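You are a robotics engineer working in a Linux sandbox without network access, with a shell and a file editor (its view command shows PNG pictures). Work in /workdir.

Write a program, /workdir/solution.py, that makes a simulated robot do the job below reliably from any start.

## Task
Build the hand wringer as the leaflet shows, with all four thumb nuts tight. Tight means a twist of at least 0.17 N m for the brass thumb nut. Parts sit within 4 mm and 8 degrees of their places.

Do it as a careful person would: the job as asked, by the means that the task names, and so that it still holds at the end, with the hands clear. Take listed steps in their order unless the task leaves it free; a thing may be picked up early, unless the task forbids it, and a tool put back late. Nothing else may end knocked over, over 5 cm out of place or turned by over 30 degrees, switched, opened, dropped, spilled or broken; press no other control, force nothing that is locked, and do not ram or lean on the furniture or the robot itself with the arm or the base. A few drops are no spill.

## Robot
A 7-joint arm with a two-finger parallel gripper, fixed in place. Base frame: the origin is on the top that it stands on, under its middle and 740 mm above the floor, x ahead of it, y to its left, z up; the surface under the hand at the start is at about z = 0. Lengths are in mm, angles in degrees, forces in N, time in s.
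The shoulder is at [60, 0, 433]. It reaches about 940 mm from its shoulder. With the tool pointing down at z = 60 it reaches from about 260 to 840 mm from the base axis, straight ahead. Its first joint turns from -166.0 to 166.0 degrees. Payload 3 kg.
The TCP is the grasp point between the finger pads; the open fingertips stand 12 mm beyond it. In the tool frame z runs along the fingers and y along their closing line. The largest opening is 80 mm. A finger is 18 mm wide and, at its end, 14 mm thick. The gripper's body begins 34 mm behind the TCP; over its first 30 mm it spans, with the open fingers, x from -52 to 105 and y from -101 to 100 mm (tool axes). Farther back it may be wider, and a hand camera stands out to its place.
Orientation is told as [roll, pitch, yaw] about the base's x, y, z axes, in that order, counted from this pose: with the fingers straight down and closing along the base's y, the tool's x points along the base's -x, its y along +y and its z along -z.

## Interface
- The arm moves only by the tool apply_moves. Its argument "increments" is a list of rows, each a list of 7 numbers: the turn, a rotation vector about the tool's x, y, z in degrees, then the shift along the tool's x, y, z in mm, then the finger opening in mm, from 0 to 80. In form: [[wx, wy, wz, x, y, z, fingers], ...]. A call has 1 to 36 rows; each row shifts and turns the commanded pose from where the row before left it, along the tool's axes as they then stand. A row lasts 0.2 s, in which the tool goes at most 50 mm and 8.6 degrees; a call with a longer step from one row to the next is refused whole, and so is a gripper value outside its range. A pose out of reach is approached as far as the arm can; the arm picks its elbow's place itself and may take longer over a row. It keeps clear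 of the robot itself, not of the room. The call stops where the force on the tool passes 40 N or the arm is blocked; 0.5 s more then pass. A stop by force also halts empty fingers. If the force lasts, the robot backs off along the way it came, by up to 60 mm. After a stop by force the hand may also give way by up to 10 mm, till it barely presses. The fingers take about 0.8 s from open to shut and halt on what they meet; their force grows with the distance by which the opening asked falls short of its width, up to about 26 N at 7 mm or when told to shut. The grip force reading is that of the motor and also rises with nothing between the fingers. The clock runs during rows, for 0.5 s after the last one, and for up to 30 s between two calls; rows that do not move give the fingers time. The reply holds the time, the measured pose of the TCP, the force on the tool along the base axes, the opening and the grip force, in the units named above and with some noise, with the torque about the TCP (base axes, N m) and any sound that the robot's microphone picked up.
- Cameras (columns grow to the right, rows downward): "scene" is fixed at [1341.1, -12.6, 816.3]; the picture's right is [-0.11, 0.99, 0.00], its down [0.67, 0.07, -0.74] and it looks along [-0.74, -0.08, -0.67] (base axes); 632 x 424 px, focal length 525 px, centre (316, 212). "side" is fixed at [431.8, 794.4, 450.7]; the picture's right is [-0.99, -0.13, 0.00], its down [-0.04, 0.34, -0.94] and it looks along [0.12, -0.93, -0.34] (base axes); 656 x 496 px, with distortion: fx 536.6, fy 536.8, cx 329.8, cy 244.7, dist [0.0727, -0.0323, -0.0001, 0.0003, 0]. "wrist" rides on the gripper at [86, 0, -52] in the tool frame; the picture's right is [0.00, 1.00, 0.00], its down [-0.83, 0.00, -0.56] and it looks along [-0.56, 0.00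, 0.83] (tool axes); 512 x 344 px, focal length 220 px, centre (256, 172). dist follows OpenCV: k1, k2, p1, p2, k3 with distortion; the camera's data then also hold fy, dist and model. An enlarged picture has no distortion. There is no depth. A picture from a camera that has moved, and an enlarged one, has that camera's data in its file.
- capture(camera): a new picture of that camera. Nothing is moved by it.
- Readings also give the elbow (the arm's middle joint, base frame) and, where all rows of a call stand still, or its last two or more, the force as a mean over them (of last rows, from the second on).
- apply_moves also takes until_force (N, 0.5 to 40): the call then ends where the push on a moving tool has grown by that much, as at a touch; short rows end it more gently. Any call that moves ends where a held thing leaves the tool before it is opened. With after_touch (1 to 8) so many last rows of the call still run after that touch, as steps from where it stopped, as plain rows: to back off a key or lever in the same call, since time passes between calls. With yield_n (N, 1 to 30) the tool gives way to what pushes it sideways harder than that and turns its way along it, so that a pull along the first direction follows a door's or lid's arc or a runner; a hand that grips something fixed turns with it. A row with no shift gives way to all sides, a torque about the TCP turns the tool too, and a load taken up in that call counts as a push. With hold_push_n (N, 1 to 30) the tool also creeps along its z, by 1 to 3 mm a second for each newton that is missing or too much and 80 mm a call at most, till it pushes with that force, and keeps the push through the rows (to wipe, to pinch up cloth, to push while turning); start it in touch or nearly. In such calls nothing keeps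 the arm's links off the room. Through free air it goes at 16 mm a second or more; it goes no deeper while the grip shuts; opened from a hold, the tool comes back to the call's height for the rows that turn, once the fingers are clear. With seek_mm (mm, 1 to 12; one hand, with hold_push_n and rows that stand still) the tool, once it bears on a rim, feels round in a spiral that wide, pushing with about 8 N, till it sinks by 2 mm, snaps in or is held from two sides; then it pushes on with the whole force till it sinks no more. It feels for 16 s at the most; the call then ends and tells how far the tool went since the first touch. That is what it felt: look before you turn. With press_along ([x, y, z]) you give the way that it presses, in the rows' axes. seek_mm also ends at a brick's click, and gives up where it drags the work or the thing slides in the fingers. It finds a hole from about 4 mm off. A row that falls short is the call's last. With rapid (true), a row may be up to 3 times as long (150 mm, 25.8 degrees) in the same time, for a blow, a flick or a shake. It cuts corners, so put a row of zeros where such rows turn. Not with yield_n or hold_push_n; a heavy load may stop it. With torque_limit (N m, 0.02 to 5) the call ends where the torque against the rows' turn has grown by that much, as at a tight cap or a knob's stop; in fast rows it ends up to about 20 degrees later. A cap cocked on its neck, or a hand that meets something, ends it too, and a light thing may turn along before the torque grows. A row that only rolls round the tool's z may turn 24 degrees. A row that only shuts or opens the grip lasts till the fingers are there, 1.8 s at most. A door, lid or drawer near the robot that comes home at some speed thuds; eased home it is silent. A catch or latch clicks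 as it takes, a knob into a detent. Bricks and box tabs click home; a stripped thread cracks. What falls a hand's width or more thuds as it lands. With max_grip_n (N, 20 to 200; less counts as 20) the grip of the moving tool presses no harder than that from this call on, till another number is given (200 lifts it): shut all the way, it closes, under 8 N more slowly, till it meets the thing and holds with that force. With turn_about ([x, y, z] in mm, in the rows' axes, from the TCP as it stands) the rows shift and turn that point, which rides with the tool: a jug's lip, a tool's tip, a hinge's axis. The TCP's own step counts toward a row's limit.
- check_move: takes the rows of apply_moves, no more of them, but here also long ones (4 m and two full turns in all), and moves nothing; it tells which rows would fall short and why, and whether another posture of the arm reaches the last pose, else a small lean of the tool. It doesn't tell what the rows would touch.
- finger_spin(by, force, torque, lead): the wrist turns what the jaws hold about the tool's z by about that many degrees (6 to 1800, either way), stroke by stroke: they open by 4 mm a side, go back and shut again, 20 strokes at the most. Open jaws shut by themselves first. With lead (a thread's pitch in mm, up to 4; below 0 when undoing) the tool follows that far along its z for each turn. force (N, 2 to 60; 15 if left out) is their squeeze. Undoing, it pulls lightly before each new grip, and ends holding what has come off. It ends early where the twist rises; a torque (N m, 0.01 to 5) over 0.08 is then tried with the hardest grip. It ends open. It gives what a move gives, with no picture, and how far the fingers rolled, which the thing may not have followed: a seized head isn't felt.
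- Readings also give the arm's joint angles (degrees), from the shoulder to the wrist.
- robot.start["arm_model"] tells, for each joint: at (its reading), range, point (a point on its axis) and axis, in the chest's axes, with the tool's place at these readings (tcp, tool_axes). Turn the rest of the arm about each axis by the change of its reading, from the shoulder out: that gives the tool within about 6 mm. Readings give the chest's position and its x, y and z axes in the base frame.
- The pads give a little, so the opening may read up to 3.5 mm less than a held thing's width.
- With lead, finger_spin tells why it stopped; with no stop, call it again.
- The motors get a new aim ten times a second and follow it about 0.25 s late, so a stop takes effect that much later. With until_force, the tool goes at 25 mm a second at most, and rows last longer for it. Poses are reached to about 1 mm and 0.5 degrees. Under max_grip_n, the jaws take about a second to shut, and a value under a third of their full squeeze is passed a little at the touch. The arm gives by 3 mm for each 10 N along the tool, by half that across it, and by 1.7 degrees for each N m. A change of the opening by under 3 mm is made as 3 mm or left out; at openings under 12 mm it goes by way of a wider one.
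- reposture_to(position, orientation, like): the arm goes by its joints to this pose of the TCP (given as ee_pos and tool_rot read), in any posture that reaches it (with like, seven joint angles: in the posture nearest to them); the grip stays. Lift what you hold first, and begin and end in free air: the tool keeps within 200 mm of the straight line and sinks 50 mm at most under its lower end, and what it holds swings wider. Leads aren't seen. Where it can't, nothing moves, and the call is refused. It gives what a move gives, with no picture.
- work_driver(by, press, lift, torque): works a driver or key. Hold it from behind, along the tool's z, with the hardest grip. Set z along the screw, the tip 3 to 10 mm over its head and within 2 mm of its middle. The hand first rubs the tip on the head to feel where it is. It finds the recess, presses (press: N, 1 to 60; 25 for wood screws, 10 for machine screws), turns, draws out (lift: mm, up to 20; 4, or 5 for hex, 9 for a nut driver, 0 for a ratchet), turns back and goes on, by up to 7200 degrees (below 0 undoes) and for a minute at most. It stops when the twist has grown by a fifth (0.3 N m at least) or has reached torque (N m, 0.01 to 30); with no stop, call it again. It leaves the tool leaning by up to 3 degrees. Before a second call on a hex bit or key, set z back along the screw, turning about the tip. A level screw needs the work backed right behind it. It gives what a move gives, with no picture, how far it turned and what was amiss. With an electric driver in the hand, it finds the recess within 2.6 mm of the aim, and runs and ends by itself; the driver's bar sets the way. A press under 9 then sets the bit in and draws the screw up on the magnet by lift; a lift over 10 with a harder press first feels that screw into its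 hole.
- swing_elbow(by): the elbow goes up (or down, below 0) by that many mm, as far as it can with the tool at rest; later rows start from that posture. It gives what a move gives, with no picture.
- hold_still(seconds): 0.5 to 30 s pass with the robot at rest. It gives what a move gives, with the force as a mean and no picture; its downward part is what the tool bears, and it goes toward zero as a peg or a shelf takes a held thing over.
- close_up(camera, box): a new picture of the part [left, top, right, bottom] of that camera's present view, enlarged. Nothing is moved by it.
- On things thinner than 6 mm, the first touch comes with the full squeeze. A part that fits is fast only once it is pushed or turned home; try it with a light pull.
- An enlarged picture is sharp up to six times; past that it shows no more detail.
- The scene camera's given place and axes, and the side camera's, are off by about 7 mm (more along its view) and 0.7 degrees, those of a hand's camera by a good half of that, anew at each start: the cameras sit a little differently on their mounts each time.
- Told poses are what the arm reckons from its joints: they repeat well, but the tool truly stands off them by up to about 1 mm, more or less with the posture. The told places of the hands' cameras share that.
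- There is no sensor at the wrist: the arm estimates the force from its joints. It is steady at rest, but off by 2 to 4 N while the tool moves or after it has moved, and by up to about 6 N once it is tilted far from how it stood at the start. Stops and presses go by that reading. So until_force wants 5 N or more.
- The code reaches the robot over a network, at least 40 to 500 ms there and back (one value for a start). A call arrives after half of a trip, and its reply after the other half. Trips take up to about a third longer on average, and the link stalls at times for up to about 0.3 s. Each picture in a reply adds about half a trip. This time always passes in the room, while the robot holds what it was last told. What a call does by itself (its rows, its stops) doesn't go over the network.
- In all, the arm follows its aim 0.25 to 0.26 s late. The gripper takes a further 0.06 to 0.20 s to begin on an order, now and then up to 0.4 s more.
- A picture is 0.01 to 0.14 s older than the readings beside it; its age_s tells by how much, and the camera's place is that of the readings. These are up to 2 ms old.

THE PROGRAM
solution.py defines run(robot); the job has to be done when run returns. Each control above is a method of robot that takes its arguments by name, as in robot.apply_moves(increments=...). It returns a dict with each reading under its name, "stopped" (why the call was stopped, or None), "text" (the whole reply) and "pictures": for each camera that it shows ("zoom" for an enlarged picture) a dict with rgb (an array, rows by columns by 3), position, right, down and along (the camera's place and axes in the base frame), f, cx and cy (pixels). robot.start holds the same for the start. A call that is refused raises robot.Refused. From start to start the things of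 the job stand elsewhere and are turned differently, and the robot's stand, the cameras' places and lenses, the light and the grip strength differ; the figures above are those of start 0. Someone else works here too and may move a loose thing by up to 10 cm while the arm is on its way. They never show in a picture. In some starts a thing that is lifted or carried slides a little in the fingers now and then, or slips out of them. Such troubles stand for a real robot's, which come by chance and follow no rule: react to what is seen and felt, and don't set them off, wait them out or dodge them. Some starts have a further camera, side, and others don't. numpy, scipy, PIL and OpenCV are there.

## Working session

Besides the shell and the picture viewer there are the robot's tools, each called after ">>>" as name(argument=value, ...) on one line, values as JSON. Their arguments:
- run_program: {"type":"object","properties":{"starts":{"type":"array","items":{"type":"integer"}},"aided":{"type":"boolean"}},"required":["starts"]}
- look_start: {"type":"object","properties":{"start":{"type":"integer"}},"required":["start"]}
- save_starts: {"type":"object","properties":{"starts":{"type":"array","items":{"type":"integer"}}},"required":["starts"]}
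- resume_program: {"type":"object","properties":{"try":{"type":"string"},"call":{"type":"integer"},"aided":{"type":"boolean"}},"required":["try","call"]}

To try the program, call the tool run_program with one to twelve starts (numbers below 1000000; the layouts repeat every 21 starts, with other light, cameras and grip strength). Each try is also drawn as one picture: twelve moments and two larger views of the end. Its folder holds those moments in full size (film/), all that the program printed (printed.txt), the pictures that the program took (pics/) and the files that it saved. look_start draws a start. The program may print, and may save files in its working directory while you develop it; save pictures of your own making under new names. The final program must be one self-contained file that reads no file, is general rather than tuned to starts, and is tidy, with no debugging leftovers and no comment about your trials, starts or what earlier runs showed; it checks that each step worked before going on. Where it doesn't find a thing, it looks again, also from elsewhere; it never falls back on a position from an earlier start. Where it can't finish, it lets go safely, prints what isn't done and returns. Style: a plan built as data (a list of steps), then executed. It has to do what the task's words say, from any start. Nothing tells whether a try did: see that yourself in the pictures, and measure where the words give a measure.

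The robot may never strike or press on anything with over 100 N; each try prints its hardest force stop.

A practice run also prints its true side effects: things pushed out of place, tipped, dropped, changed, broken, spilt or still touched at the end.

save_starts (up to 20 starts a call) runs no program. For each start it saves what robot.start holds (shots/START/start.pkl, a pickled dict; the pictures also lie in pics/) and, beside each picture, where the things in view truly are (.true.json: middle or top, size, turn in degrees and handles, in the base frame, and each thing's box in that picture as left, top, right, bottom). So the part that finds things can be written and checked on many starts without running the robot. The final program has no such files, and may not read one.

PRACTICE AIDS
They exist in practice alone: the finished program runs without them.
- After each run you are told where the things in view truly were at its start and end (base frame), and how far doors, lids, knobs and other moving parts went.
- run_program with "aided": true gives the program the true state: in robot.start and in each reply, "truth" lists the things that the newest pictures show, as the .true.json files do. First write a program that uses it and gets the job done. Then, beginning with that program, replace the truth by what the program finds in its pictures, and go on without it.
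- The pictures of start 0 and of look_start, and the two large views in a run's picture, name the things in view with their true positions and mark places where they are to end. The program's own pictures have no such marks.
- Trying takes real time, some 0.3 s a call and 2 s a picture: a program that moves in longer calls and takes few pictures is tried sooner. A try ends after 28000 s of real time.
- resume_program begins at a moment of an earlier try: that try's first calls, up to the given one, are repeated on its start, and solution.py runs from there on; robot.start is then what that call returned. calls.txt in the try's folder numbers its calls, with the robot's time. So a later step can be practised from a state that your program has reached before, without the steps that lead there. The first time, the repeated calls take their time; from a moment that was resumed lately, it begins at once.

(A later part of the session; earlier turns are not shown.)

```bash
cd /workdir; cat src/60_plan.py
```

```text
# ---------------------------------------------------------------- the plan, and how to take and to put a part

class Step(NamedTuple):
    """A part and its seat on the frame.

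    It first meets the frame at the height entry and is let go at the height release, or up to slack higher,
    leaning outward by lean. A part that would hide the frame is first held aside by so much. A nut is then turned
    down its thread, which is so many mm long.
    """
    kind: Kind
    seat: tuple
    entry: float
    release: float
    slack: float = 2.5
    lean: float = 0.0
    aside: float = 0.0
    thread: float = 0.0

    def __str__(self):
        return f"{self.kind.name} at {self.seat[:2]}"


PLAN = [
    Step(TRAY, (0, 0, 10), 14, 10, aside=-75),
    *(Step(LOWER_BLOCK, (a * 112, 0, 20), 125, 90, 20) for a in SIDES),
    Step(CRANK_ROLLER, (0, 0, 46), 139, 46),
    Step(TOP_ROLLER, (0, 0, 82), 139, 82),
    *(Step(UPPER_BLOCK, (a * 112, 0, 94), 125, 95.5) for a in SIDES),
    *(Step(BUFFER, (a * 112, 0, 108), 125, 108) for a in SIDES),
    *(Step(YOKE, (a * 112, 0, 125.2), 150, 125.2) for a in SIDES),
    *(Step(NUT, (a * 112, b * 25, 141.2), 150, 141.5, thread=6) for b in SIDES for a in SIDES),
    *(Step(BOARD, (0, b * 54, 48), 58, 53, 2, -b * 13, -b * 85) for b in SIDES[::-1]),
]
LIFT = 30.0
RACK_PLAY = 38.0  # how far from its place the rack may be left


class Take(NamedTuple):
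    """How a thing is taken: the grip, the opening of the jaws and the posture above it."""
    cost: float
    thing: Thing
    grip: Grip
    opening: float
    joints: np.ndarray


class Put(NamedTuple):
    """How a part is built in: its turn on the frame and the posture above the frame."""
    cost: float
    turn: float
    joints: np.ndarray


class Nudge(NamedTuple):
    """How a thing is slid under the shut finger tips: the tool's pose on it, the shift and the posture above it."""
    tool: np.ndarray
    shift: np.ndarray
    joints: np.ndarray


def standoff(kind):
    """The shift of the tool from a grip back to where the camera sees the whole part."""
    return pose((0, 0, -120 if kind.size > 100 else -65))


def clear_height(kind):
    """The height at which a part passes over the studs."""
    return STUD_TOP + 15 - kind.shape.corners[0, 2]


@contextlib.contextmanager
def supposing(things, motion):
    """Moves things in thought, for the time of a with block."""
    places = [thing.place for thing in things]
    for thing in things:
        thing.place = motion @ thing.place
    try:
        yield
    finally:
        for thing, place in zip(things, places):
            thing.place = place


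class Planner:
    """Chooses grips and postures that the arm reaches without touching anything."""

    def __init__(self, arm, scene):
        self.arm, self.scene = arm, scene
        self.failed = []

    def beside(self, more=(), without=()):
        """A planner for the scene with some things added and some left out."""
        return Planner(self.arm, Scene(self.arm, [t for t in self.scene.things if t not in without] + list(more)))

    def over_seat(self, step, turn, height):
        """The place of a part on its way into its seat."""
        x, y, _ = step.seat
        return self.scene.frame.place @ twist((x, y, height, step.lean, 0, 0)) @ flat(0, 0, 0, turn)

    def follow(self, tools, opening, skip):
        """The cost of going through these poses and the posture at the last one, or None."""
        if any(self.scene.gap(hand_shape(round(opening)), tool, skip) < 1.2 for tool in tools[1:]):
            return None
        cost, joints = 0.0, None
        for tool in tools:
            joints = self.arm.posture(tool) if joints is None else self.arm.solve(tool, joints)
            if joints is None or self.scene.elbow_room(joints) < 8:
                return None
            play = np.minimum(joints - self.arm.low, self.arm.high - joints)
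            if play[6] < 4:
                return None
            cost += np.maximum(0, 12 - play).sum()
        return cost, joints

    def take(self, thing, grip):
        tool = thing.place @ grip.tool
        for play in (12, 8, 5):
            opening = min(80.0, grip.width + play)
            hand = hand_shape(round(opening))
            if carry(tool, hand.hull)[:, 2].min() > 1.5 and (gap := self.scene.gap(hand, tool, [thing], table=False)) > 2:
                above = tool @ standoff(thing.kind)
                way = self.follow([tool, shifted(tool, LIFT * Z), between(tool, above, 0.5), above], opening, [thing])
                cost = grip.cost + 3 * max(0, 8 - gap) + 2 * (12 - play) + 40 * self.failed.count((thing, grip))
                return way and Take(cost + way[0], thing, grip, opening, way[1])
        return None

    def best_take(self, thing, grips):
        best = None
        for grip in sorted(grips, key=lambda grip: grip.cost):
            take = self.take(thing, grip) if best is None or grip.cost < best.cost else None
            if take and (best is None or take.cost < best.cost):
                best = take
        return best

    def any_take(self, thing):
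        """The best way to take a thing that is only to be laid elsewhere, or None."""
        kind = thing.kind
        return self.best_take(thing, kind.grips) or self.best_take(thing, HAULS if kind in ROLLERS else holds(kind))

    def puts(self, step, grip, skip):
        """The ways to build in a part that is held with this grip; the top roller may go in at any roll."""
        in_hand, opening = inverse(grip.upright if step.kind is TOP_ROLLER else grip.tool), grip.width + 5
        for turn in np.arange(0, 360, step.kind.period or 15):
            tools = [self.over_seat(step, turn, height) @ inverse(in_hand)
                     for height in (step.release, step.entry + 5, clear_height(step.kind))]
            gap = self.scene.gap(hand_shape(round(opening)), tools[0], skip)
            way = gap > 0.7 and self.follow(tools, opening, skip)
            if way:
                yield Put(way[0] + 3 * max(0, 5 - gap), turn, way[1])

    def ways(self, step):
        """The best way to take a loose part that also lets the arm build it in, or None."""
        things, best, known = self.scene.loose(step.kind), None, {}
        for grip, thing in sorted(itertools.product(step.kind.grips, things), key=lambda pair: pair[0].cost):
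            if best and grip.cost >= best.cost:
                break
            take = self.take(thing, grip)
            if take is None:
                continue
            like = grip if step.kind.period else next(g for g in step.kind.grips if g.pitch == grip.pitch)
            if like not in known:
                known[like] = list(self.puts(step, like, [thing]))
            for put in known[like]:
                turning = abs(take.joints[6] - self.arm.joints[6]) + abs(take.joints[6] - put.joints[6])
                cost = take.cost + put.cost + 0.03 * turning
                if best is None or cost < best.cost:
                    best = take._replace(cost=cost)
        return best

    def haul(self, step, drawn):
        """How to draw the rack on so that the arm gets at the step's roller: a take (None if it stays) and a distance.

        The rack has been drawn toward the robot by drawn so far. Returns None if no distance will do.
        """
        riders = self.scene.riders()
        if not {step.kind, TOP_ROLLER} <= {rider.kind for rider in riders}:
            return None
        top, options = riders[1], []
        for distances in (np.arange(0, 125 - drawn, 5), np.arange(-5, -RACK_PLAY - drawn - 1, -5)):
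            for distance in distances:
                with supposing(riders, pose(distance * riders[0].place[:3, 1])):
                    if distance and min(self.scene.gap(t.kind.shape, t.place, riders, table=False) for t in riders) < 5:
                        break
                    far = abs(drawn + distance) > RACK_PLAY - (4 if distance else 0)
                    toll = (30 if distance else 0) + abs(distance) / 2 + (30 if far else 0)
                    if (far and step.kind is TOP_ROLLER) or any(cost < toll for cost, _ in options):
                        continue
                    take = self.ways(step)
                    if take:
                        options.append((take.cost + toll, distance))
        for share, (_, distance) in itertools.product((1, 0.5), sorted(options)):
            if not distance:
                return None, 0
            for grip in sorted(HAULS, key=lambda grip: grip.cost):
                takes = []
                for part in (0, 1, 0.33, 0.67):
                    with supposing(riders, pose(part * share * distance * riders[0].place[:3, 1])):
                        takes.append(self.take(top, grip) if all(takes) else None)
                if all(takes):
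                    return takes[0]._replace(opening=min(take.opening for take in takes)), share * distance
        return None

    def in_the_way(self, step, drawn):
        """A thing that has to be laid elsewhere before the step can be done, or None."""
        scene, others, riders = self.scene, self.scene.strewn(), self.scene.riders()
        if any(rider.kind is step.kind for rider in riders):
            haul = self.beside(without=others).haul(step, drawn)
            with supposing(riders, pose((haul[1] if haul else 0) * riders[0].place[:3, 1])):
                return next((t for t in others if Scene(self.arm, riders).gap(t.kind.shape, t.place, table=False) < 6), None)
        parts = scene.loose(step.kind)
        for part in parts:
            if self.any_take(part):
                return part
        for part in parts:
            for other in sorted(others, key=lambda t: scene.gap(part.kind.shape, part.place, set(scene.things) - {t}, False))[:5]:
                if other is not part and self.any_take(other) and self.beside(without=[other]).any_take(part):
                    return other
        return None

    def nudge(self, thing):
        """How to slide a hemmed-in thing along the table to where it can be taken, or None."""
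        shape, scene, tools, options = thing.kind.shape, self.scene, [], []
        skin = carry(thing.place, shape.skin)
        top = skin[skin[:, 2] > skin[:, 2].max() - 0.5]
        middle = top.mean(0)
        end = top[np.linalg.norm(top - middle, axis=1).argmax()] - middle
        for share, pitch, roll, yaw in itertools.product((0, 0.4, -0.4, 0.8, -0.8), (0, 20, -20, 40), (0, 15, -15), ROUND):
            axes = spin(yaw * Z) @ DOWN @ spin((roll, pitch, 0))
            tips = grid((1, 1, 0), 1) * (9, 14, 0) @ axes.T + 12 * axes[:, 2]
            tool = pose(middle + share * end - tips[tips[:, 2] < tips[:, 2].min() + 0.5].mean(0), axes)
            if len(tools) < 60 and (gap := scene.gap(hand_shape(0), tool, [thing])) > 2.5:
                tools += [(abs(pitch) + 2 * abs(roll) + 40 * abs(share) + 3 * max(0, 8 - gap), tool)]
        room = min(3, scene.gap(shape, thing.place, [thing], table=False) - 0.5)
        for bearing in range(0, 360, 20):
            able = [tool for _, tool in sorted(tools, key=lambda pair: pair[0])]
            for distance in range(10, 101, 10):
                shift = distance * spin(bearing * Z) @ X
                able = [tool for tool in able if scene.gap(hand_shape(0), shifted(tool, shift), [thing]) > 2.5]
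                if not able or scene.gap(shape, shifted(thing.place, shift), [thing], table=False) < room:
                    break
                if distance % 20 == 0:
                    options.append((distance, shift, able))
        for choice in (thing.kind.grips, holds(thing.kind)):
            for distance, shift, able in sorted(options, key=lambda option: option[0]):
                with supposing([thing], pose(0.7 * shift)):
                    take = next(filter(None, (self.take(thing, grip) for grip in choice)), None)
                with supposing([thing], pose(shift)):
                    take = take and self.take(thing, take.grip)
                for tool in able if take else ():
                    way = self.follow([shifted(tool, shift), tool, *(tool @ pose(-back * Z) for back in (20, 40, 65))], 0, [thing])
                    if way:
                        return Nudge(tool, shift, way[1])
        return None

    def later(self, kind):
        """A planner for the scene with the frame built up as far as it is when the last part of this kind is taken."""
        last = max(k for k, step in enumerate(PLAN) if step.kind is kind)
        return self.beside(Thing(step.kind, self.over_seat(step, 0, step.seat[2])) for step in PLAN[:last])

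    def astray(self):
        """A part that lies tipped or will be hemmed in by the time that it is needed, and can be taken now; or None."""
        loose = self.scene.strewn() + self.scene.riders()[1:]
        for part in self.scene.strewn():
            later = self.later(part.kind).beside(without=loose)
            if not any(later.take(part, grip) for grip in part.kind.grips) and self.any_take(part):
                return part
        return None

    def spot(self, take, bench):
        """A free place within the bench's outline to lay the thing, where it is easy to take again, or None."""
        thing, grip, frame, riders = take.thing, take.grip, self.scene.frame.place, self.scene.riders()
        kind, later = thing.kind, self.later(thing.kind)
        if self.scene.loose(CRANK_ROLLER) and kind not in (TRAY, LOWER_BLOCK):
            later = later.beside(Thing(t.kind, shifted(t.place, distance * riders[0].place[:3, 1]))
                                 for t in riders for distance in (35, 70))
        next_grips = [other for other in holds(kind) if other.face == grip.face] if grip.left else kind.grips
        least = min(other.cost for other in next_grips)
        next_grips = sorted((other for other in next_grips if other.cost < least + 12),
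                            key=lambda other: -abs(other.tool[:3, 1] @ grip.tool[:3, 1]))[:6]
        lay, rest = laying(kind.shape, grip), lying(kind.shape, FACES[grip.face * bool(grip.left)])
        points = carry(frame, grid((450, 300, 0), 15)) * (1, 1, 0)
        points = points[np.abs(np.linalg.norm(points - self.arm.points[0] * (1, 1, 0), axis=1) - 480) < 220]
        points = points[np.argsort(np.linalg.norm(points - thing.place[:3, 3], axis=1))][3:]
        yaws = (0, 180, 90, 270, 45, 135, 225, 315)
        places = [(flat(x, y, 0, yaw_of(frame) + yaw), None) for x, y, _ in points for yaw in yaws]
        if kind is TRAY:
            places[:0] = [(board.place @ flat(0, 0, 10, yaw), board) for yaw in yaws for board in self.scene.loose(BOARD)]
        for room, (place, under) in itertools.product((24, 14), places):
            corners = carry(place @ lay, kind.shape.corners)[:, :2]
            if not under and ((corners @ bench[:, :2].T + bench[:, 2]).max() > 0
                              or later.scene.gap(kind.shape, place @ lay, [thing], table=False) < room):
                continue
            if under and later.scene.gap(kind.shape, place, [thing, *self.scene.loose(BOARD)], table=False) < 10:
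                continue
            with supposing([thing], place @ lay @ inverse(thing.place)):
                down = self.take(thing, grip)
            with supposing([thing], place @ rest @ inverse(thing.place)):
                again = filter(None, (later.take(thing, other) for other in next_grips))
                if down and down.cost < grip.cost + 55 - room and any(other.cost < least + 48 - room for other in again):
                    return place @ lay
        return None
```

```bash
cd /workdir; cat src/70_job.py
```

```text
# ---------------------------------------------------------------- doing the job

TRIES = 6
TIGHT = 0.185  # N m: the twist that a nut has to stand
LEAD, STROKE = 1.0, 290.0


class Job:
    """load is what the jaws hold, bench the outline of the used part of the table, drawn how far the rack has come."""

    def __init__(self, robot):
        self.robot, self.arm = robot, Arm(robot)
        self.scene = Scene(self.arm, [Thing(STAND, np.eye(4))])
        self.eyes, self.planner = Eyes(robot, self.arm, self.scene), Planner(self.arm, self.scene)
        self.load, self.bench, self.drawn = None, None, 0.0
        self.built, self.trouble = {}, None

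    # ------------------------------------------------------------ moving

    def check(self, stopped):
        """Raises a setback if the last move was stopped, or if the load has left the jaws."""
        if self.load and self.arm.width < self.load.grip.width - 6:
            thing, self.load = self.load.thing, None
            self.forget([thing], self.arm.tool)
            raise Setback(f"the {thing.kind.name} has slipped out of the jaws")
        if self.load:
            self.load.thing.place = self.arm.tool @ self.load.in_hand
        if stopped:
            raise Setback(f"the arm was stopped: {stopped}")

    def move(self, tool, mm=15.0):
        self.check(self.arm.slide(tool, mm))

    def feel(self, tool, mm=5.0, force=10.0):
        """Moves slowly toward a pose till it touches something; tells how far it is left from the pose."""
        left = apart(self.arm.tool, tool)[0]
        while True:
            before, stopped = left, self.arm.slide(tool, mm, until_force=force)
            self.check(None)
            left = apart(self.arm.tool, tool)[0]
            if not stopped or left < 1.5 or left > before - 1.5:
                return left

    def travel(self, joints):
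        arm = self.arm
        route = None if joints is None else self.scene.route(joints, arm.width, self.load)
        if route is None:
            raise Setback("there is no free way for the arm")
        up, down = route
        for posture in up:
            self.move(arm.forward(posture)[0])
        self.check(arm.swing(down[0]))
        for posture in down[1:]:
            self.move(arm.forward(posture)[0], 12)

    def face(self, points, distance, skip=(), unlike=(), pitch=20):
        """Brings the camera to where it sees the points, with the tool turned otherwise than in the poses unlike."""
        for farther in (0, 50, 100, 160):
            postures = [joints for joints in self.eyes.viewpoints(points, distance + farther, skip, self.load, pitch)
                        if all(apart(self.arm.forward(joints)[0], tool)[1] > 70 for tool in unlike)]
            for joints in postures[:3]:
                if self.scene.route(joints, self.arm.width, self.load):
                    return self.travel(joints)
        raise Setback("the camera can't be brought there")

    # ------------------------------------------------------------ looking round

    def look_over(self):
        """Finds the frame and the leaflet, moving the arm out of the picture if need be."""
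        arm, picture = self.arm, self.robot.start["pictures"]["scene"]
        for share in (1.0, 0.55, 0.8, None):
            frame, leaflet = overview(picture)
            if leaflet is not None:
                self.scene.things += [Thing(FRAME, frame), Thing(LEAFLET, leaflet)]
                return
            if share:
                self.move(shifted(arm.tool, (315 - arm.tool[2, 3]) * Z))
                target = (arm.tool if frame is None else frame)[:3, 3] * (share, share, 0)
                target *= max(1, 330 / np.linalg.norm(target))
                joints = arm.posture(pose(target + 315 * Z, arm.tool[:3, :3]))
                if joints is not None:
                    self.check(arm.swing(joints))
                picture = self.robot.capture(camera="scene")["pictures"]["scene"]
        raise Setback("the frame and the leaflet are not to be seen")

    def find_frame(self, spread, turn):
        frame = self.scene.frame
        for distance in (380, 440, 330):
            self.face(carry(frame.place, FRAME.shape.corners), distance, [frame])
            view = self.eyes.picture()
            self.eyes.learn_table(view)
            score, place = self.eyes.locate(frame, spread, turn, view)
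            if score > FOUND:
                self.scene.move_frame(place)
                return view
            spread, turn = 130, 45
        raise Setback("the frame is not to be seen")

    def orient(self):
        """Finds the frame, the leaflet and how the camera sits on the hand."""
        scene, eyes = self.scene, self.eyes
        scene.things[1:] = []
        self.look_over()
        leaflet, before = scene.all_of(LEAFLET)[0], scene.frame.place
        behind = (inverse(before) @ self.arm.tool)[1, 3] - 120
        if behind > 0:
            self.move(shifted(self.arm.tool, -behind * before[:3, 1]))
        views = [self.find_frame(45, 6)]
        leaflet.place = scene.frame.place @ inverse(before) @ leaflet.place
        for side, count in ((1, 4), (-1, 2)):
            cheek, taken = carry(scene.frame.place, grid((0, 25, 0), 25) + (side * 112, 0, 130)), []
            with contextlib.suppress(Setback):
                for _ in range(count):
                    self.face(cheek, 150, [scene.frame], taken)
                    taken.append(self.arm.tool)
                    views.append(eyes.picture())
        if len(views) < 4 or eyes.calibrate(views) < FOUND:
            raise Setback("the views of the frame don't agree")
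        self.face(carry(leaflet.place, grid((230, 20, 0), 20) - 20 * Y), 380)
        score, place = eyes.locate(leaflet, 25, 5, eyes.picture())
        if score > FOUND:
            leaflet.place = place

    def missing(self):
        """The kinds of which the plan needs more than are known."""
        wanted = collections.Counter(step.kind for step in PLAN)
        return [kind for kind, count in wanted.items() if len(self.scene.all_of(kind)) < count]

    def forget(self, things, place):
        """Strikes things off the scene, to be looked for from this place outward."""
        self.scene.things = [thing for thing in self.scene.things if thing not in things]
        self.trouble = place[:3, 3] * (1, 1, 0)

    def examine(self, kind, point):
        """Looks at a point from up to three sides, and adds the thing to the scene if it lies there."""
        scene, tools, views, span = self.scene, [], [], 0.5 * kind.size + 22
        with contextlib.suppress(Setback):
            for _ in range(3):
                self.face(point + grid((span / 2, span / 2, 0), span / 4), 215 + 0.4 * kind.size, unlike=tools, pitch=0)
                tools.append(self.arm.tool)
                view = self.eyes.picture(point + grid((1, 1, 1), 1) * (span, span, 20))
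                views.append(self.eyes.expect(Thing(kind, pose(point)), view))
        room = len(views) > 1 and carve(kind, views, point, scene)
        score, place = fit_tumbled(kind, views, *room, scene) if room else (0, None)
        if score > (SURE if kind.size > 100 else FOUND):
            crossed = [t for t in scene.things if t.kind is not RACK and kind.shape.gap(t.kind.shape, inverse(place) @ t.place, 0) < -3]
            if all(t.kind.grips and t.seat is None for t in crossed):
                self.forget(crossed, place)
                scene.add(Thing(kind, settled(kind, place)))

    def find_anew(self, thing):
        """Looks how a thing has come to lie."""
        self.forget([thing], thing.place)
        self.examine(thing.kind, carry(thing.place, thing.kind.shape.middle))
        self.survey()

    def retrieve(self, view, tried):
        """Examines the points of a view at which a lost thing may lie, but for those tried."""
        suspects = [(kind, point) for kind in self.missing() for point in self.eyes.suspects(view, kind)]
        for kind, point in sorted(suspects, key=lambda suspect: np.linalg.norm(suspect[1] - self.trouble)):
            if kind in self.missing() and all(np.linalg.norm(point - other) > 18 for other in tried[kind]):
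                tried[kind].append(point)
                self.examine(kind, point)
        return np.zeros((0, 3))

    def survey(self):
        """Looks over the bench, from the place of trouble outward, till all parts are known or it has been everywhere."""
        scene, eyes, first, tried = self.scene, self.eyes, self.bench is None, collections.defaultdict(list)
        points = carry(scene.frame.place, grid((690, 300, 0), 30) + (0, -60, 8 if first else 18))
        points = points[(np.linalg.norm((points - self.arm.points[0])[:, :2], axis=1) < 900) & (points[:, 0] > 120)]
        x, y, _ = carry(inverse(scene.all_of(LEAFLET)[0].place), points).T
        points = points[(np.abs(x) > 220) | (y < -5)]
        points = points[in_sight(points, np.array([600, 0, 5000]), eyes.bodies()[1:]) if first else scene.distance(points) > 2]
        seed = scene.frame.place[:3, 3] if self.trouble is None else self.trouble
        weights, leads = np.exp(-np.linalg.norm(points - seed, axis=1) / 160), np.zeros(len(points), bool)
        near = np.linalg.norm(points[:, None] - points, axis=2) < 110
        for _ in range(16):
            if not self.missing():
                break
            patch = near[np.argmax(near @ (weights * np.where(leads, 100, 1)))]
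            unseen = patch & (first | (weights > 0.1 * weights[patch].max()))
            weights[patch] *= 0.2
            leads[patch] = False
            try:
                self.face(points[unseen], 340)
            except Setback:
                weights[patch] *= 0.01
                continue
            view = eyes.picture()
            view.gauge(eyes.table, eyes.bodies()[1:])
            view.cover(eyes.bodies())
            self.trouble = seed
            doubts = eyes.spot(view, self.missing) if first else self.retrieve(view, tried)
            doubted = np.linalg.norm(points[:, None] - doubts[::5], axis=2).min(1, initial=99) < 45
            seen = view.inside(view.project(points), 20) & (np.linalg.norm(points - view.camera[:3, 3], axis=1) < 500)
            for shift in grid((12, 12, 0), 12)[::2]:
                seen &= view.shows(points + shift)
            weights[seen & ~doubted] *= 0.01
            leads |= doubted
        self.trouble = None
        if first:
            corners = [carry(thing.place, thing.kind.shape.corners) for thing in scene.things[1:]]
            self.bench = ConvexHull(np.vstack([[np.zeros(3)], *corners])[:, :2]).equations

    # ------------------------------------------------------------ taking and laying down

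    def go_over(self, thing, joints, opening):
        """Brings the hand over a thing and takes a close look at it; tells how far off it was, in mm and degrees."""
        if self.scene.clearance(self.arm.joints, opening) > 5:
            self.arm.jaws(opening)
        self.travel(joints)
        score, place = self.eyes.locate(thing, 8, 12)
        if score < FOUND:
            self.forget([thing], thing.place)
            raise Setback(f"the {thing.kind.name} is no longer where it lay")
        if not thing.kind.period and abs(place[2, 2]) > 0.99:
            place = pose(place[:3, 3], thing.place[:3, :3])
        off = apart(thing.place, place)
        self.scene.move(thing, place)
        return off

    def reach_for(self, take):
        """Brings the open jaws round a thing."""
        arm, thing = self.arm, take.thing
        distance, angle = self.go_over(thing, take.joints, take.opening)
        if distance > 2.5 or angle > 3:
            take = self.planner.take(thing, take.grip)
            if take is None:
                raise Setback(f"the {thing.kind.name} has to be taken another way")
        tool = thing.place @ take.grip.tool
        if abs(take.opening - arm.opening) > 1:
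            arm.jaws(take.opening)
        self.move(between(tool, tool @ standoff(thing.kind), 0.6), 10)
        if self.feel(tool) > 3:
            self.planner.failed.append((thing, take.grip))
            raise Setback(f"something is in the way of the jaws at the {thing.kind.name}")

    def grasp(self, take):
        arm, thing, grip = self.arm, take.thing, take.grip
        self.reach_for(take)
        arm.jaws(0)
        if abs(arm.width + 1 - grip.width) > 3:
            self.planner.failed.append((thing, grip))
            arm.jaws(take.opening)
            raise Setback(f"the jaws have not closed on the {thing.kind.name}")
        in_hand = inverse(grip.tool)
        in_hand[[0, 2], 3] = (inverse(arm.tool) @ thing.place)[[0, 2], 3]
        self.load = Load(thing, in_hand, grip, thing.place)

    def lift(self):
        if self.feel(shifted(self.arm.tool, LIFT * Z), force=25) > 4:
            raise Setback(f"the {self.load.thing.kind.name} is caught")

    def let_go(self, place):
        self.load.thing.place, width, self.load = place, self.load.grip.width, None
        self.arm.jaws(width + 5)

    def withdraw(self, kind):
        """Draws the open jaws back from a thing on the table."""
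        self.feel(self.arm.tool @ pose((0, 0, -20)), force=15)
        self.move(self.arm.tool @ standoff(kind) @ pose((0, 0, 20)))

    def lay_down(self, place):
        thing, grip = self.load.thing, self.load.grip
        tool = place @ inverse(self.load.in_hand)
        if max(np.array(apart(self.arm.tool, tool)) - (LIFT, 0)) > 5:
            joints = self.arm.posture(tool)
            self.travel(None if joints is None else self.arm.solve(shifted(tool, LIFT * Z), joints))
        self.feel(shifted(tool, -2 * Z), 3, 7)
        self.let_go(place)
        self.withdraw(thing.kind)

    def lay_aside(self, thing):
        take = self.planner.any_take(thing)
        place = take and self.planner.spot(take, self.bench)
        if place is None:
            return False
        self.grasp(take)
        self.lift()
        self.lay_down(place)
        if take.grip.face:
            self.find_anew(thing)
        return True

    def nudge(self, thing):
        """Slides a hemmed-in thing to where it can be taken; tells whether there is a way to."""
        nudge = self.planner.nudge(thing)
        if nudge is None:
            return False
        if self.go_over(thing, nudge.joints, 0)[0] < 3:
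            self.arm.jaws(0)
            self.feel(shifted(nudge.tool, 6 * Z))
            self.feel(shifted(nudge.tool, -2 * Z), 2, 6)
            self.arm.drag(nudge.shift)
            thing.place = shifted(thing.place, nudge.shift)
            self.feel(shifted(self.arm.tool, 6 * Z), force=15)
            self.withdraw(thing.kind)
            self.find_anew(thing)
        return True

    def haul(self, take, distance):
        """Draws the rack along by its top roller."""
        self.grasp(take)
        start, origin, way = self.arm.tool, self.load.origin, self.scene.riders()[0].place[:3, 1]
        self.feel(shifted(start, distance * way), force=18)
        gone = (self.arm.tool - start)[:3, 3] @ way
        self.let_go(origin)
        self.scene.move(take.thing, shifted(origin, gone * way))
        self.drawn += gone
        self.withdraw(TOP_ROLLER)

    def make_room(self, step):
        """Moves things till the step's part can be taken, and returns how to take it."""
        planner = self.planner
        for turn in range(12):
            if turn < 6 and (thing := planner.astray()) and self.lay_aside(thing):
                continue
            if step.kind in ROLLERS and (haul := planner.haul(step, self.drawn)) and haul[1]:
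                self.haul(*haul)
                continue
            if take := planner.ways(step):
                return take
            thing = planner.in_the_way(step, self.drawn)
            if not (thing and self.lay_aside(thing)) and not any(self.nudge(t) for t in self.scene.strewn() if t.kind is step.kind):
                break
        raise Setback(f"the arm can't get at the {step.kind.name}")

    # ------------------------------------------------------------ building in

    def sight_frame(self, step, spread):
        """Measures the frame round the step's seat."""
        score, frame = self.eyes.frame_near(step.seat[0], 45 + step.kind.size / 2, spread)
        if score < FOUND:
            self.find_frame(130, 45)
            raise Setback("the frame is no longer where it stood")
        self.scene.move_frame(frame)

    def sight_load(self, spread):
        """Measures how the held part sits in the jaws."""
        load = self.load
        score, in_hand = self.eyes.in_hand(load, spread)
        if score < FOUND:
            raise Setback(f"the {load.thing.kind.name} doesn't sit in the jaws as it should")
        load.in_hand, load.thing.place = in_hand, self.arm.tool @ in_hand

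    def build_in(self, step):
        arm, load = self.arm, self.load
        put = min(self.planner.puts(step, load.grip, [load.thing]), default=None,
                  key=lambda put: put.cost + 0.03 * abs(put.joints[6] - arm.joints[6]))
        if put is None:
            raise Setback(f"the {step.kind.name} can't be built in with this grip")

        def tool_at(height):
            return self.planner.over_seat(step, put.turn, height) @ inverse(load.in_hand)

        self.travel(put.joints)
        if step.aside:
            self.move(shifted(arm.tool, step.aside * self.scene.frame.place[:3, 1]))
        self.sight_load(6)
        self.sight_frame(step, 6)
        self.move(tool_at(clear_height(step.kind) - 3), 10)
        if self.feel(tool_at(step.entry + 7)) > 3:
            raise Setback(f"the {step.kind.name} has met something over its seat")
        self.sight_load(2)
        if step.kind is not BOARD:
            self.sight_frame(step, 2)
        self.move(tool_at(step.entry + 3), 6)
        left = self.feel(tool_at(max(step.entry - 6, step.release)), 1, 12)
        if left < 1.5:
            self.feel(tool_at(step.release), 4, 12)
        if (arm.tool - tool_at(step.release))[2, 3] > step.slack:
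            arm.seek()
            self.feel(shifted(arm.tool, min(0, (tool_at(step.release) - arm.tool)[2, 3]) * Z), 4, 12)
        if (arm.tool - tool_at(step.release))[2, 3] > step.slack:
            raise Setback(f"the {step.kind.name} doesn't go into its seat")
        self.built[step], load.thing.seat = load.thing, flat(*step.seat, put.turn)
        self.let_go(self.scene.frame.place @ load.thing.seat)
        self.rise()

    def inspect(self, step, thing, play=3.5):
        """Whether a part sits in its seat to within play mm, as seen from up to three sides."""
        tools = []
        for _ in range(3):
            self.face(carry(thing.place, thing.kind.shape.skin[::7]), 60 + max(90, thing.kind.size), [thing], tools)
            tools.append(self.arm.tool)
            self.sight_frame(step, 3)
            score, distance, angle = self.eyes.seated(thing)
            if score > FOUND and distance < play and angle < 7:
                return True
        return False

    def has_fallen_in(self, step):
        """Whether a part that was lost near its seat lies in it."""
        thing = Thing(step.kind, self.scene.frame.place @ flat(*step.seat), flat(*step.seat))
        if step.kind in self.missing() and self.trouble is not None and np.linalg.norm((self.trouble - thing.place[:3, 3])[:2]) < 60:
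            self.scene.things.append(thing)
            try:
                if self.inspect(step, thing):
                    self.built[step] = thing
            finally:
                if step not in self.built:
                    self.scene.things.remove(thing)
        return step in self.built

    def fit(self, step):
        """Builds in the step's part, and makes sure that it sits in its place."""
        if step not in self.built and not self.load:
            if self.has_fallen_in(step):
                return
            if step.kind in self.missing() or self.trouble is not None:
                self.survey()
            self.grasp(self.make_room(step))
            self.lift()
            if step.kind is TOP_ROLLER:
                self.load.in_hand = self.load.in_hand @ self.load.grip.tool @ inverse(self.load.grip.upright)
        if self.load:
            self.build_in(step)
        thing = self.built[step]
        if not self.inspect(step, thing):
            self.forget([self.built.pop(step)], thing.place)
            raise Setback(f"the {step.kind.name} doesn't sit in its seat")

    def tighten(self, step):
        """Runs a nut down its thread till the pads slip on it, and tries its twist."""
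        arm, nut, grip = self.arm, self.built[step], NUT.grips[0]
        put = min(self.planner.puts(step, grip, [nut]), default=None, key=lambda put: put.cost + 0.1 * abs(put.joints[6] + 60))
        if put is None:
            raise Setback("the jaws can't get at the nut")
        opening = grip.width + 10
        arm.jaws(opening)
        self.travel(put.joints)
        self.sight_frame(step, 6)
        if self.feel(self.planner.over_seat(step, put.turn, step.seat[2] - step.thread / 2) @ grip.tool, 3) > 2:
            raise Setback("something is in the way of the jaws at the nut")
        self.check(arm.roll((arm.low[6] + 20 - arm.joints[6], opening)))
        needed, tight = int((360 * step.thread / LEAD + 120) / STROKE), False
        for stroke in range(needed + 4):
            self.check(arm.roll((STROKE, 0), (-STROKE, opening)))
            if stroke >= needed:
                tight = arm.resists(TIGHT)
                self.check(arm.roll((arm.low[6] + 20 - arm.joints[6], opening)))
                if tight:
                    break
        nut.seat[2, 3] = step.seat[2] - step.thread
        self.scene.move_frame(self.scene.frame.place)
        self.rise()
        if not tight or not self.inspect(step, nut, 2.5):
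            raise Setback("the nut is not yet tight")

    # ------------------------------------------------------------ setbacks

    def rise(self):
        """Lifts the hand straight up, gently at first."""
        self.feel(shifted(self.arm.tool, 25 * Z), force=15)
        self.move(shifted(self.arm.tool, max(0, 200 - self.arm.tool[2, 3]) * Z))

    def recover(self):
        """Brings the hand clear after a setback; a part that has failed twice is laid back, to be taken anew."""
        self.feel(shifted(self.arm.tool, 25 * Z), force=15)
        if self.load:
            self.load.setbacks += 1
            if self.load.setbacks > 1:
                thing, origin = self.load.thing, self.load.origin
                self.planner.failed.append((thing, self.load.grip))
                self.lay_down(origin)

    def persist(self, action, *arguments):
        """Does something, beginning anew after each setback; tells whether it got done."""
        for attempt in range(TRIES):
            try:
                if attempt:
                    self.recover()
                action(*arguments)
                return True
            except Setback as setback:
                print(f"Setback: {setback}.")
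        return False

    def finish(self):
        """Lays down what the jaws still hold, and takes the hand clear."""
        if self.load:
            self.lay_down(self.load.origin)
        self.move(shifted(self.arm.tool, max(0, 280 - self.arm.tool[2, 3]) * Z))


def run(robot):
    job, todo = Job(robot), list(PLAN)
    if job.persist(job.orient):
        while todo and job.persist(job.fit, todo[0]) and (not todo[0].thread or job.persist(job.tighten, todo[0])):
            todo.pop(0)
    job.persist(job.finish)
    print("Not done: " + "; ".join(map(str, todo)) if todo else "The wringer is built.")
```

```bash
cd /workdir; cat debug.py; echo ------; cat dbg.py; echo -----; cat tr.sh; cat mk.sh; ls -d */ | head -80; ls tries 2>/dev/null | tail -15
```

```text
# ================================================================ DEBUG (not in the final program)
import pickle, time, traceback, os, sys
np.set_printoptions(precision=2, suppress=True, linewidth=170)
KINDS = {k.name: k for k in (FRAME, RACK, LEAFLET, STAND, TRAY, LOWER_BLOCK, UPPER_BLOCK, CRANK_ROLLER, TOP_ROLLER, BUFFER, YOKE, NUT, BOARD)}
class D:
    calls = 0; truths = []; n = 0; log = []; job = None; pic = None; quiet = 0; f = None
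def say(*a):
    if D.f is None: D.f = open('trace.txt', 'w')
    print(f'[{D.calls}]', *a, file=D.f, flush=True)
class Tap:
    def __init__(s, robot): s.r = robot; s.start = robot.start; s.Refused = robot.Refused
    def __getattr__(s, name):
        fn = getattr(s.r, name)
        def call(**k):
            D.calls += 1
            r = fn(**k)
            if r.get('truth') and name in ('capture', 'close_up'): D.truths.append((D.calls, r['truth']))
            if name in ('capture', 'close_up'): D.pic = 0 if D.pic is None else D.pic + 1
            elif name != 'hold_still':
                say('  ', name, len(k.get('increments', ())), k.get('until_force', ''), 't%.0f' % r['t'], np.array(r['ee_pos']), np.array(r['tool_rot']), 'F', np.array(r['wrist_force']), 'w', r['width'], 'g', r['gripper_force'], (r['stopped'] or '').split('; the commanded')[0], r['text'][r['text'].find('fingers rolled'):].replace('\n', ' ')[:40] if name == 'finger_spin' else '', ' '.join(l for l in r['text'].split('\n') if 'sound' in l.lower() or 'short' in l.lower()))
            return r
        return call
def dump(job):
    e, a = job.eyes, job.arm
    return dict(arm={k: v for k, v in vars(a).items() if k not in ('robot', 'reply')}, things=[(t.kind.name, t.place, t.seat) for t in job.scene.things],
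                eyes=dict(lens=e.lens, mount=e.mount, table=e.table), wide=dict(f=e.wide.f, centre=e.wide.centre, size=e.wide.size),
                job={k: v for k, v in vars(job).items() if k not in ('robot', 'arm', 'scene', 'eyes', 'planner', 'load', 'built')}, calls=D.calls,
                built={PLAN.index(s): job.scene.things.index(t) for s, t in job.built.items()})
def restore(robot, st):
    job = Job.__new__(Job); job.robot = robot; job.load = job.trouble = None; vars(job).update(st['job'])
    a = job.arm = Arm.__new__(Arm); vars(a).update(st['arm']); a.robot = robot
    if robot is not None and 'ee_pos' in robot.start: a.read(robot.start, a.aim)
    job.scene = Scene(a, [Thing(KINDS[n], p, s) for n, p, s in st['things']])
    e = job.eyes = Eyes.__new__(Eyes); vars(e).update(st['eyes']); e.robot, e.arm, e.scene = robot, a, job.scene
    e.wide = View.__new__(View); vars(e.wide).update(st['wide'])
    job.built = {PLAN[k]: job.scene.things[i] for k, i in st.get('built', {}).items()}
    job.planner = Planner(a, job.scene); D.calls = st['calls']
    return job
_best_fit = best_fit
def overlay(view, shape, place, text):
    im = (255 * (np.ascontiguousarray(view.rgb[:, :, ::-1]) / 255.) ** 0.75).astype(np.uint8)
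    for u in view.outline(shape, inverse(view.camera) @ place)[1]: cv2.circle(im, tuple(int(v) for v in np.round(u * 16)), 10, (255, 0, 255), -1, cv2.LINE_AA, 4)
    cv2.putText(im, text, (4, 14), 0, 0.5, (0, 255, 255), 1); return im
def best_fit(shape, view, guesses, *a, **k):
    t0 = time.time(); score, place = _best_fit(shape, view, guesses, *a, **k); views = [view]
    name = next(n for n, kk in KINDS.items() if kk.shape is shape)
    g = guesses[len(guesses) // 2]; d = inverse(g) @ place
    say('fit', D.n, name, 'pic', D.pic, 'score %.2f' % score, 'at', place[:3, 3], 'yaw %.1f' % yaw_of(place), *(('up', place[2, :3]) if len(views) > 1 else ('d', d[:3, 3], spin_of(d))), '%.1fs' % (time.time() - t0))
    os.makedirs('fits', exist_ok=True); cv2.imwrite('fits/%03d.jpg' % D.n, np.hstack([overlay(v, shape, place, '%d %s %.2f' % (D.n, name, score)) for v in views]))
    if len(views) == 1:
        D.log.append(dict(args=(guesses, a, k), n=D.n, name=name, pic=D.pic, score=score, place=place, guess=g, told=view.told, camera=view.camera,
                      covers=[(next((n for n, kk in KINDS.items() if kk.shape is s), 'hand'), p) for s, p in view.covers], width=D.job.arm.width if D.job else 0,
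                      table=D.job.eyes.table if D.job else None))
    D.n += 1
    return score, place
_tumbled, _carve = fit_tumbled, carve
def carve(kind, views, point, scene):
    vs = [dict(rgb=v.rgb, f=v.f, centre=v.centre, camera=v.camera, table=v.table.astype(np.float16), width=D.job.arm.width, covers=[(next((n for n, kk in KINDS.items() if kk.shape is s), 'hand'), p) for s, p in v.covers]) for v in views]
    pickle.dump(dict(kind=kind.name, views=vs, point=point), open('exam%03d_%d.pkl' % (D.n, D.calls), 'wb'))
    r = _carve(kind, views, point, scene)
    if r is None: say('examine', kind.name, 'nothing at', point)
    return r
def fit_tumbled(kind, views, point, *a):
    t0 = time.time(); r = _tumbled(kind, views, point, *a)
    say('examine', D.n, kind.name, len(views), 'score %.2f' % r[0], carry(r[1], kind.shape.middle).round(1), 'up', r[1][2, :3], '%.0fs' % (time.time() - t0))
    for t in (D.truths[-1][1] if D.truths else []):
        if np.linalg.norm(np.array(t['centre']) - point) < 5 + kind.size / 4: say('   truth', t['name'], t['centre'], 'tilt', t.get('tilt'))
    os.makedirs('fits', exist_ok=True); cv2.imwrite('fits/%03d.jpg' % D.n, np.hstack([overlay(v, kind.shape, r[1], '%d %s %.2f' % (D.n, kind.name, r[0])) for v in views])); D.n += 1
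    return r
_cal = Eyes.calibrate
def cal(self, views):
    r = _cal(self, views); say('calibrate', len(views), 'share %.2f' % r, 'mount', self.mount[:3, 3], spin_of(self.mount), 'frame', self.scene.frame.place[:3, 3], yaw_of(self.scene.frame.place)); return r
Eyes.calibrate = cal
_init = Setback.__init__
def sb(self, *a): _init(self, *a); say('SETBACK', *a)
Setback.__init__ = sb
_seated = Eyes.seated
def seated(self, thing):
    r = _seated(self, thing); say('inspect', thing.kind.name, np.array(r)); return r
Eyes.seated = seated
def print(*a, **k):
    if 'file' in k: __builtins__['print'](*a, **k) if isinstance(__builtins__, dict) else __builtins__.print(*a, **k)
    else: sys.stdout.write('[%d s%s] %s\n' % (D.calls, getattr(D, 'k', ''), ' '.join(map(str, a))[:400]))
_run = run
def run(robot):
    tap = Tap(robot); t0 = time.time()
    try:
        if RESUME:
            job = D.job = restore(tap, pickle.load(open(f'/workdir/runs/{RESUME[0]}/state{RESUME[1]}.pkl', 'rb')))
        else:
            job = D.job = Job(tap)
            if not job.persist(job.orient): return
        for k in range(RESUME[1] if RESUME else 0, UPTO + 1):
            if k == len(PLAN): job.persist(job.finish); print('DONE'); break
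            pickle.dump(dump(job), open(f'state{k}.pkl', 'wb')); step = PLAN[k]; D.k = k
            if k == UPTO: break
            say('STEP', k, step, 'real %.0f' % (time.time() - t0))
            if not (job.persist(job.fit, step) and (not step.thread or job.persist(job.tighten, step))): print('GAVE UP'); job.persist(job.finish); break
    except Exception:
        say(traceback.format_exc()); print(traceback.format_exc()[-300:])
    finally:
        pickle.dump(D.log, open('log.pkl', 'wb')); pickle.dump(D.truths, open('truths.pkl', 'wb')); print('calls', D.calls, 'real %.0f' % (time.time() - t0))
------
exec(open('/workdir/dev.py').read())
UPTO,RESUME=99,None
import os
os.makedirs('/workdir/v',exist_ok=True); os.chdir('/workdir/v')
exec(open('/workdir/debug.py').read())
def say(*a): print(*a)
def state(run,k):
    D.job=restore(None,pickle.load(open(f'/workdir/runs/{run}/state{k}.pkl','rb'))); return D.job
def log(run): return pickle.load(open(f'/workdir/runs/{run}/log.pkl','rb'))
def logged(run,e):
    v=View(pic(run,e['pic']+offset(run))); v.told=e['told']; v.camera=e['camera']
    v.covers=[(hand_shape(round(e['width']),False) if n=='hand' else KINDS[n].shape,p) for n,p in e['covers']]; return v

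import functools
@functools.cache
def offset(run):
    e=next(e for e in log(run) if e['pic'] is not None)
    return next(o for o in range(4) if np.allclose(pic(run,e['pic']+o)['position'],e['told'][:3,3],atol=0.02))
-----
#!/bin/bash
# tr.sh RUN STEP
awk "/STEP $2 /,/STEP $(($2+1)) /" /workdir/runs/$1/trace.txt | sed 's/stopped in row/sir/; s/: the force on the tool changed by as much as was asked//; s/   apply_moves/am/; s/   reposture_to 0/rp/; s/  */ /g; s/\[ /[/g' | cut -c1-150
#!/bin/bash
# mk.sh UPTO [try k]
cd /workdir
if [ -n "$2" ]; then R="('$2', $3)"; python3 -c "import pickle;print('resume at call',pickle.load(open('runs/$2/state$3.pkl','rb'))['calls'])"; else R=None; fi
(cat src/*.py; echo; echo "UPTO, RESUME = $1, $R"; cat debug.py) > solution.py
python3 -m py_compile solution.py
__pycache__/
pics/
runs/
shots/
src/
src_bak1/
src_bak2/
src_bak3/
src_bak4/
src_bak5/
src_bak6/
start0/
v/
```

```bash
cd /workdir; ls runs | tail -14; for r in runs/043*; do echo == $r; grep -n "SETBACK" $r/trace.txt | cut -c1-170 | head -24; done
```

```text
041_start0
042_start13
043_start1
043_start12
043_start13
043_start15
043_start17
043_start20
043_start3
043_start34
043_start5
043_start6
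043_start8
043_start9
== runs/043_start1
635:[649] SETBACK something is in the way of the jaws at the feed board
643:[657] SETBACK something is in the way of the jaws at the feed board
651:[665] SETBACK something is in the way of the jaws at the feed board
659:[673] SETBACK something is in the way of the jaws at the feed board
667:[681] SETBACK something is in the way of the jaws at the feed board
676:[690] SETBACK something is in the way of the jaws at the feed board
== runs/043_start12
120:[124] SETBACK the lower block is no longer where it lay
131:[141] SETBACK the lower block is no longer where it lay
142:[158] SETBACK the lower block is no longer where it lay
668:[699] SETBACK the feed board has slipped out of the jaws
== runs/043_start13
60:[70] SETBACK the drip tray has to be taken another way
167:[178] SETBACK the crank roller has to be taken another way
238:[250] SETBACK the top roller doesn't go into its seat
257:[268] SETBACK the top roller doesn't go into its seat
259:[269] SETBACK there is no free way for the arm
261:[270] SETBACK there is no free way for the arm
263:[271] SETBACK there is no free way for the arm
265:[272] SETBACK there is no free way for the arm
266:[272] SETBACK there is no free way for the arm
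268:[273] SETBACK there is no free way for the arm
270:[274] SETBACK there is no free way for the arm
272:[275] SETBACK there is no free way for the arm
274:[276] SETBACK there is no free way for the arm
276:[277] SETBACK there is no free way for the arm
== runs/043_start15
197:[204] SETBACK the crank roller has to be taken another way
224:[231] SETBACK the crank roller doesn't go into its seat
247:[253] SETBACK the crank roller doesn't go into its seat
== runs/043_start17
366:[377] SETBACK the jaws have not closed on the rubber buffer
372:[383] SETBACK the rubber buffer is no longer where it lay
== runs/043_start20
== runs/043_start3
106:[116] SETBACK the drip tray doesn't go into its seat
124:[133] SETBACK the drip tray doesn't go into its seat
157:[166] SETBACK the drip tray doesn't go into its seat
175:[183] SETBACK the drip tray doesn't go into its seat
730:[748] SETBACK the arm was stopped: stopped in row 2: the arm was blocked (forearm on something outside); the commanded pose is now the measured one
733:[750] SETBACK there is no free way for the arm
737:[753] SETBACK there is no free way for the arm
741:[756] SETBACK there is no free way for the arm
744:[758] SETBACK there is no free way for the arm
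748:[761] SETBACK there is no free way for the arm
== runs/043_start34
190:[191] SETBACK the crank roller doesn't go into its seat
== runs/043_start5
142:[147] SETBACK the lower block has slipped out of the jaws
193:[204] SETBACK there is no free way for the arm
387:[401] SETBACK the jaws have not closed on the rubber buffer
392:[406] SETBACK the rubber buffer is no longer where it lay
== runs/043_start6
93:[104] SETBACK the drip tray has slipped out of the jaws
434:[454] SETBACK the yoke has slipped out of the jaws
438:[461] SETBACK the camera can't be brought there
445:[477] SETBACK the camera can't be brought there
484:[514] SETBACK the yoke has slipped out of the jaws
501:[537] SETBACK there is no free way for the arm
624:[664] SETBACK the camera can't be brought there
627:[666] SETBACK there is no free way for the arm
630:[668] SETBACK there is no free way for the arm
633:[670] SETBACK there is no free way for the arm
636:[672] SETBACK there is no free way for the arm
639:[674] SETBACK there is no free way for the arm
== runs/043_start8
102:[112] SETBACK the drip tray doesn't go into its seat
112:[121] SETBACK the drip tray has slipped out of the jaws
247:[256] SETBACK the top roller doesn't go into its seat
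== runs/043_start9
135:[142] SETBACK the lower block has slipped out of the jaws
190:[214] SETBACK the lower block has slipped out of the jaws
204:[234] SETBACK something is in the way of the jaws at the lower block
212:[242] SETBACK something is in the way of the jaws at the lower block
220:[250] SETBACK something is in the way of the jaws at the lower block
228:[258] SETBACK something is in the way of the jaws at the lower block
```

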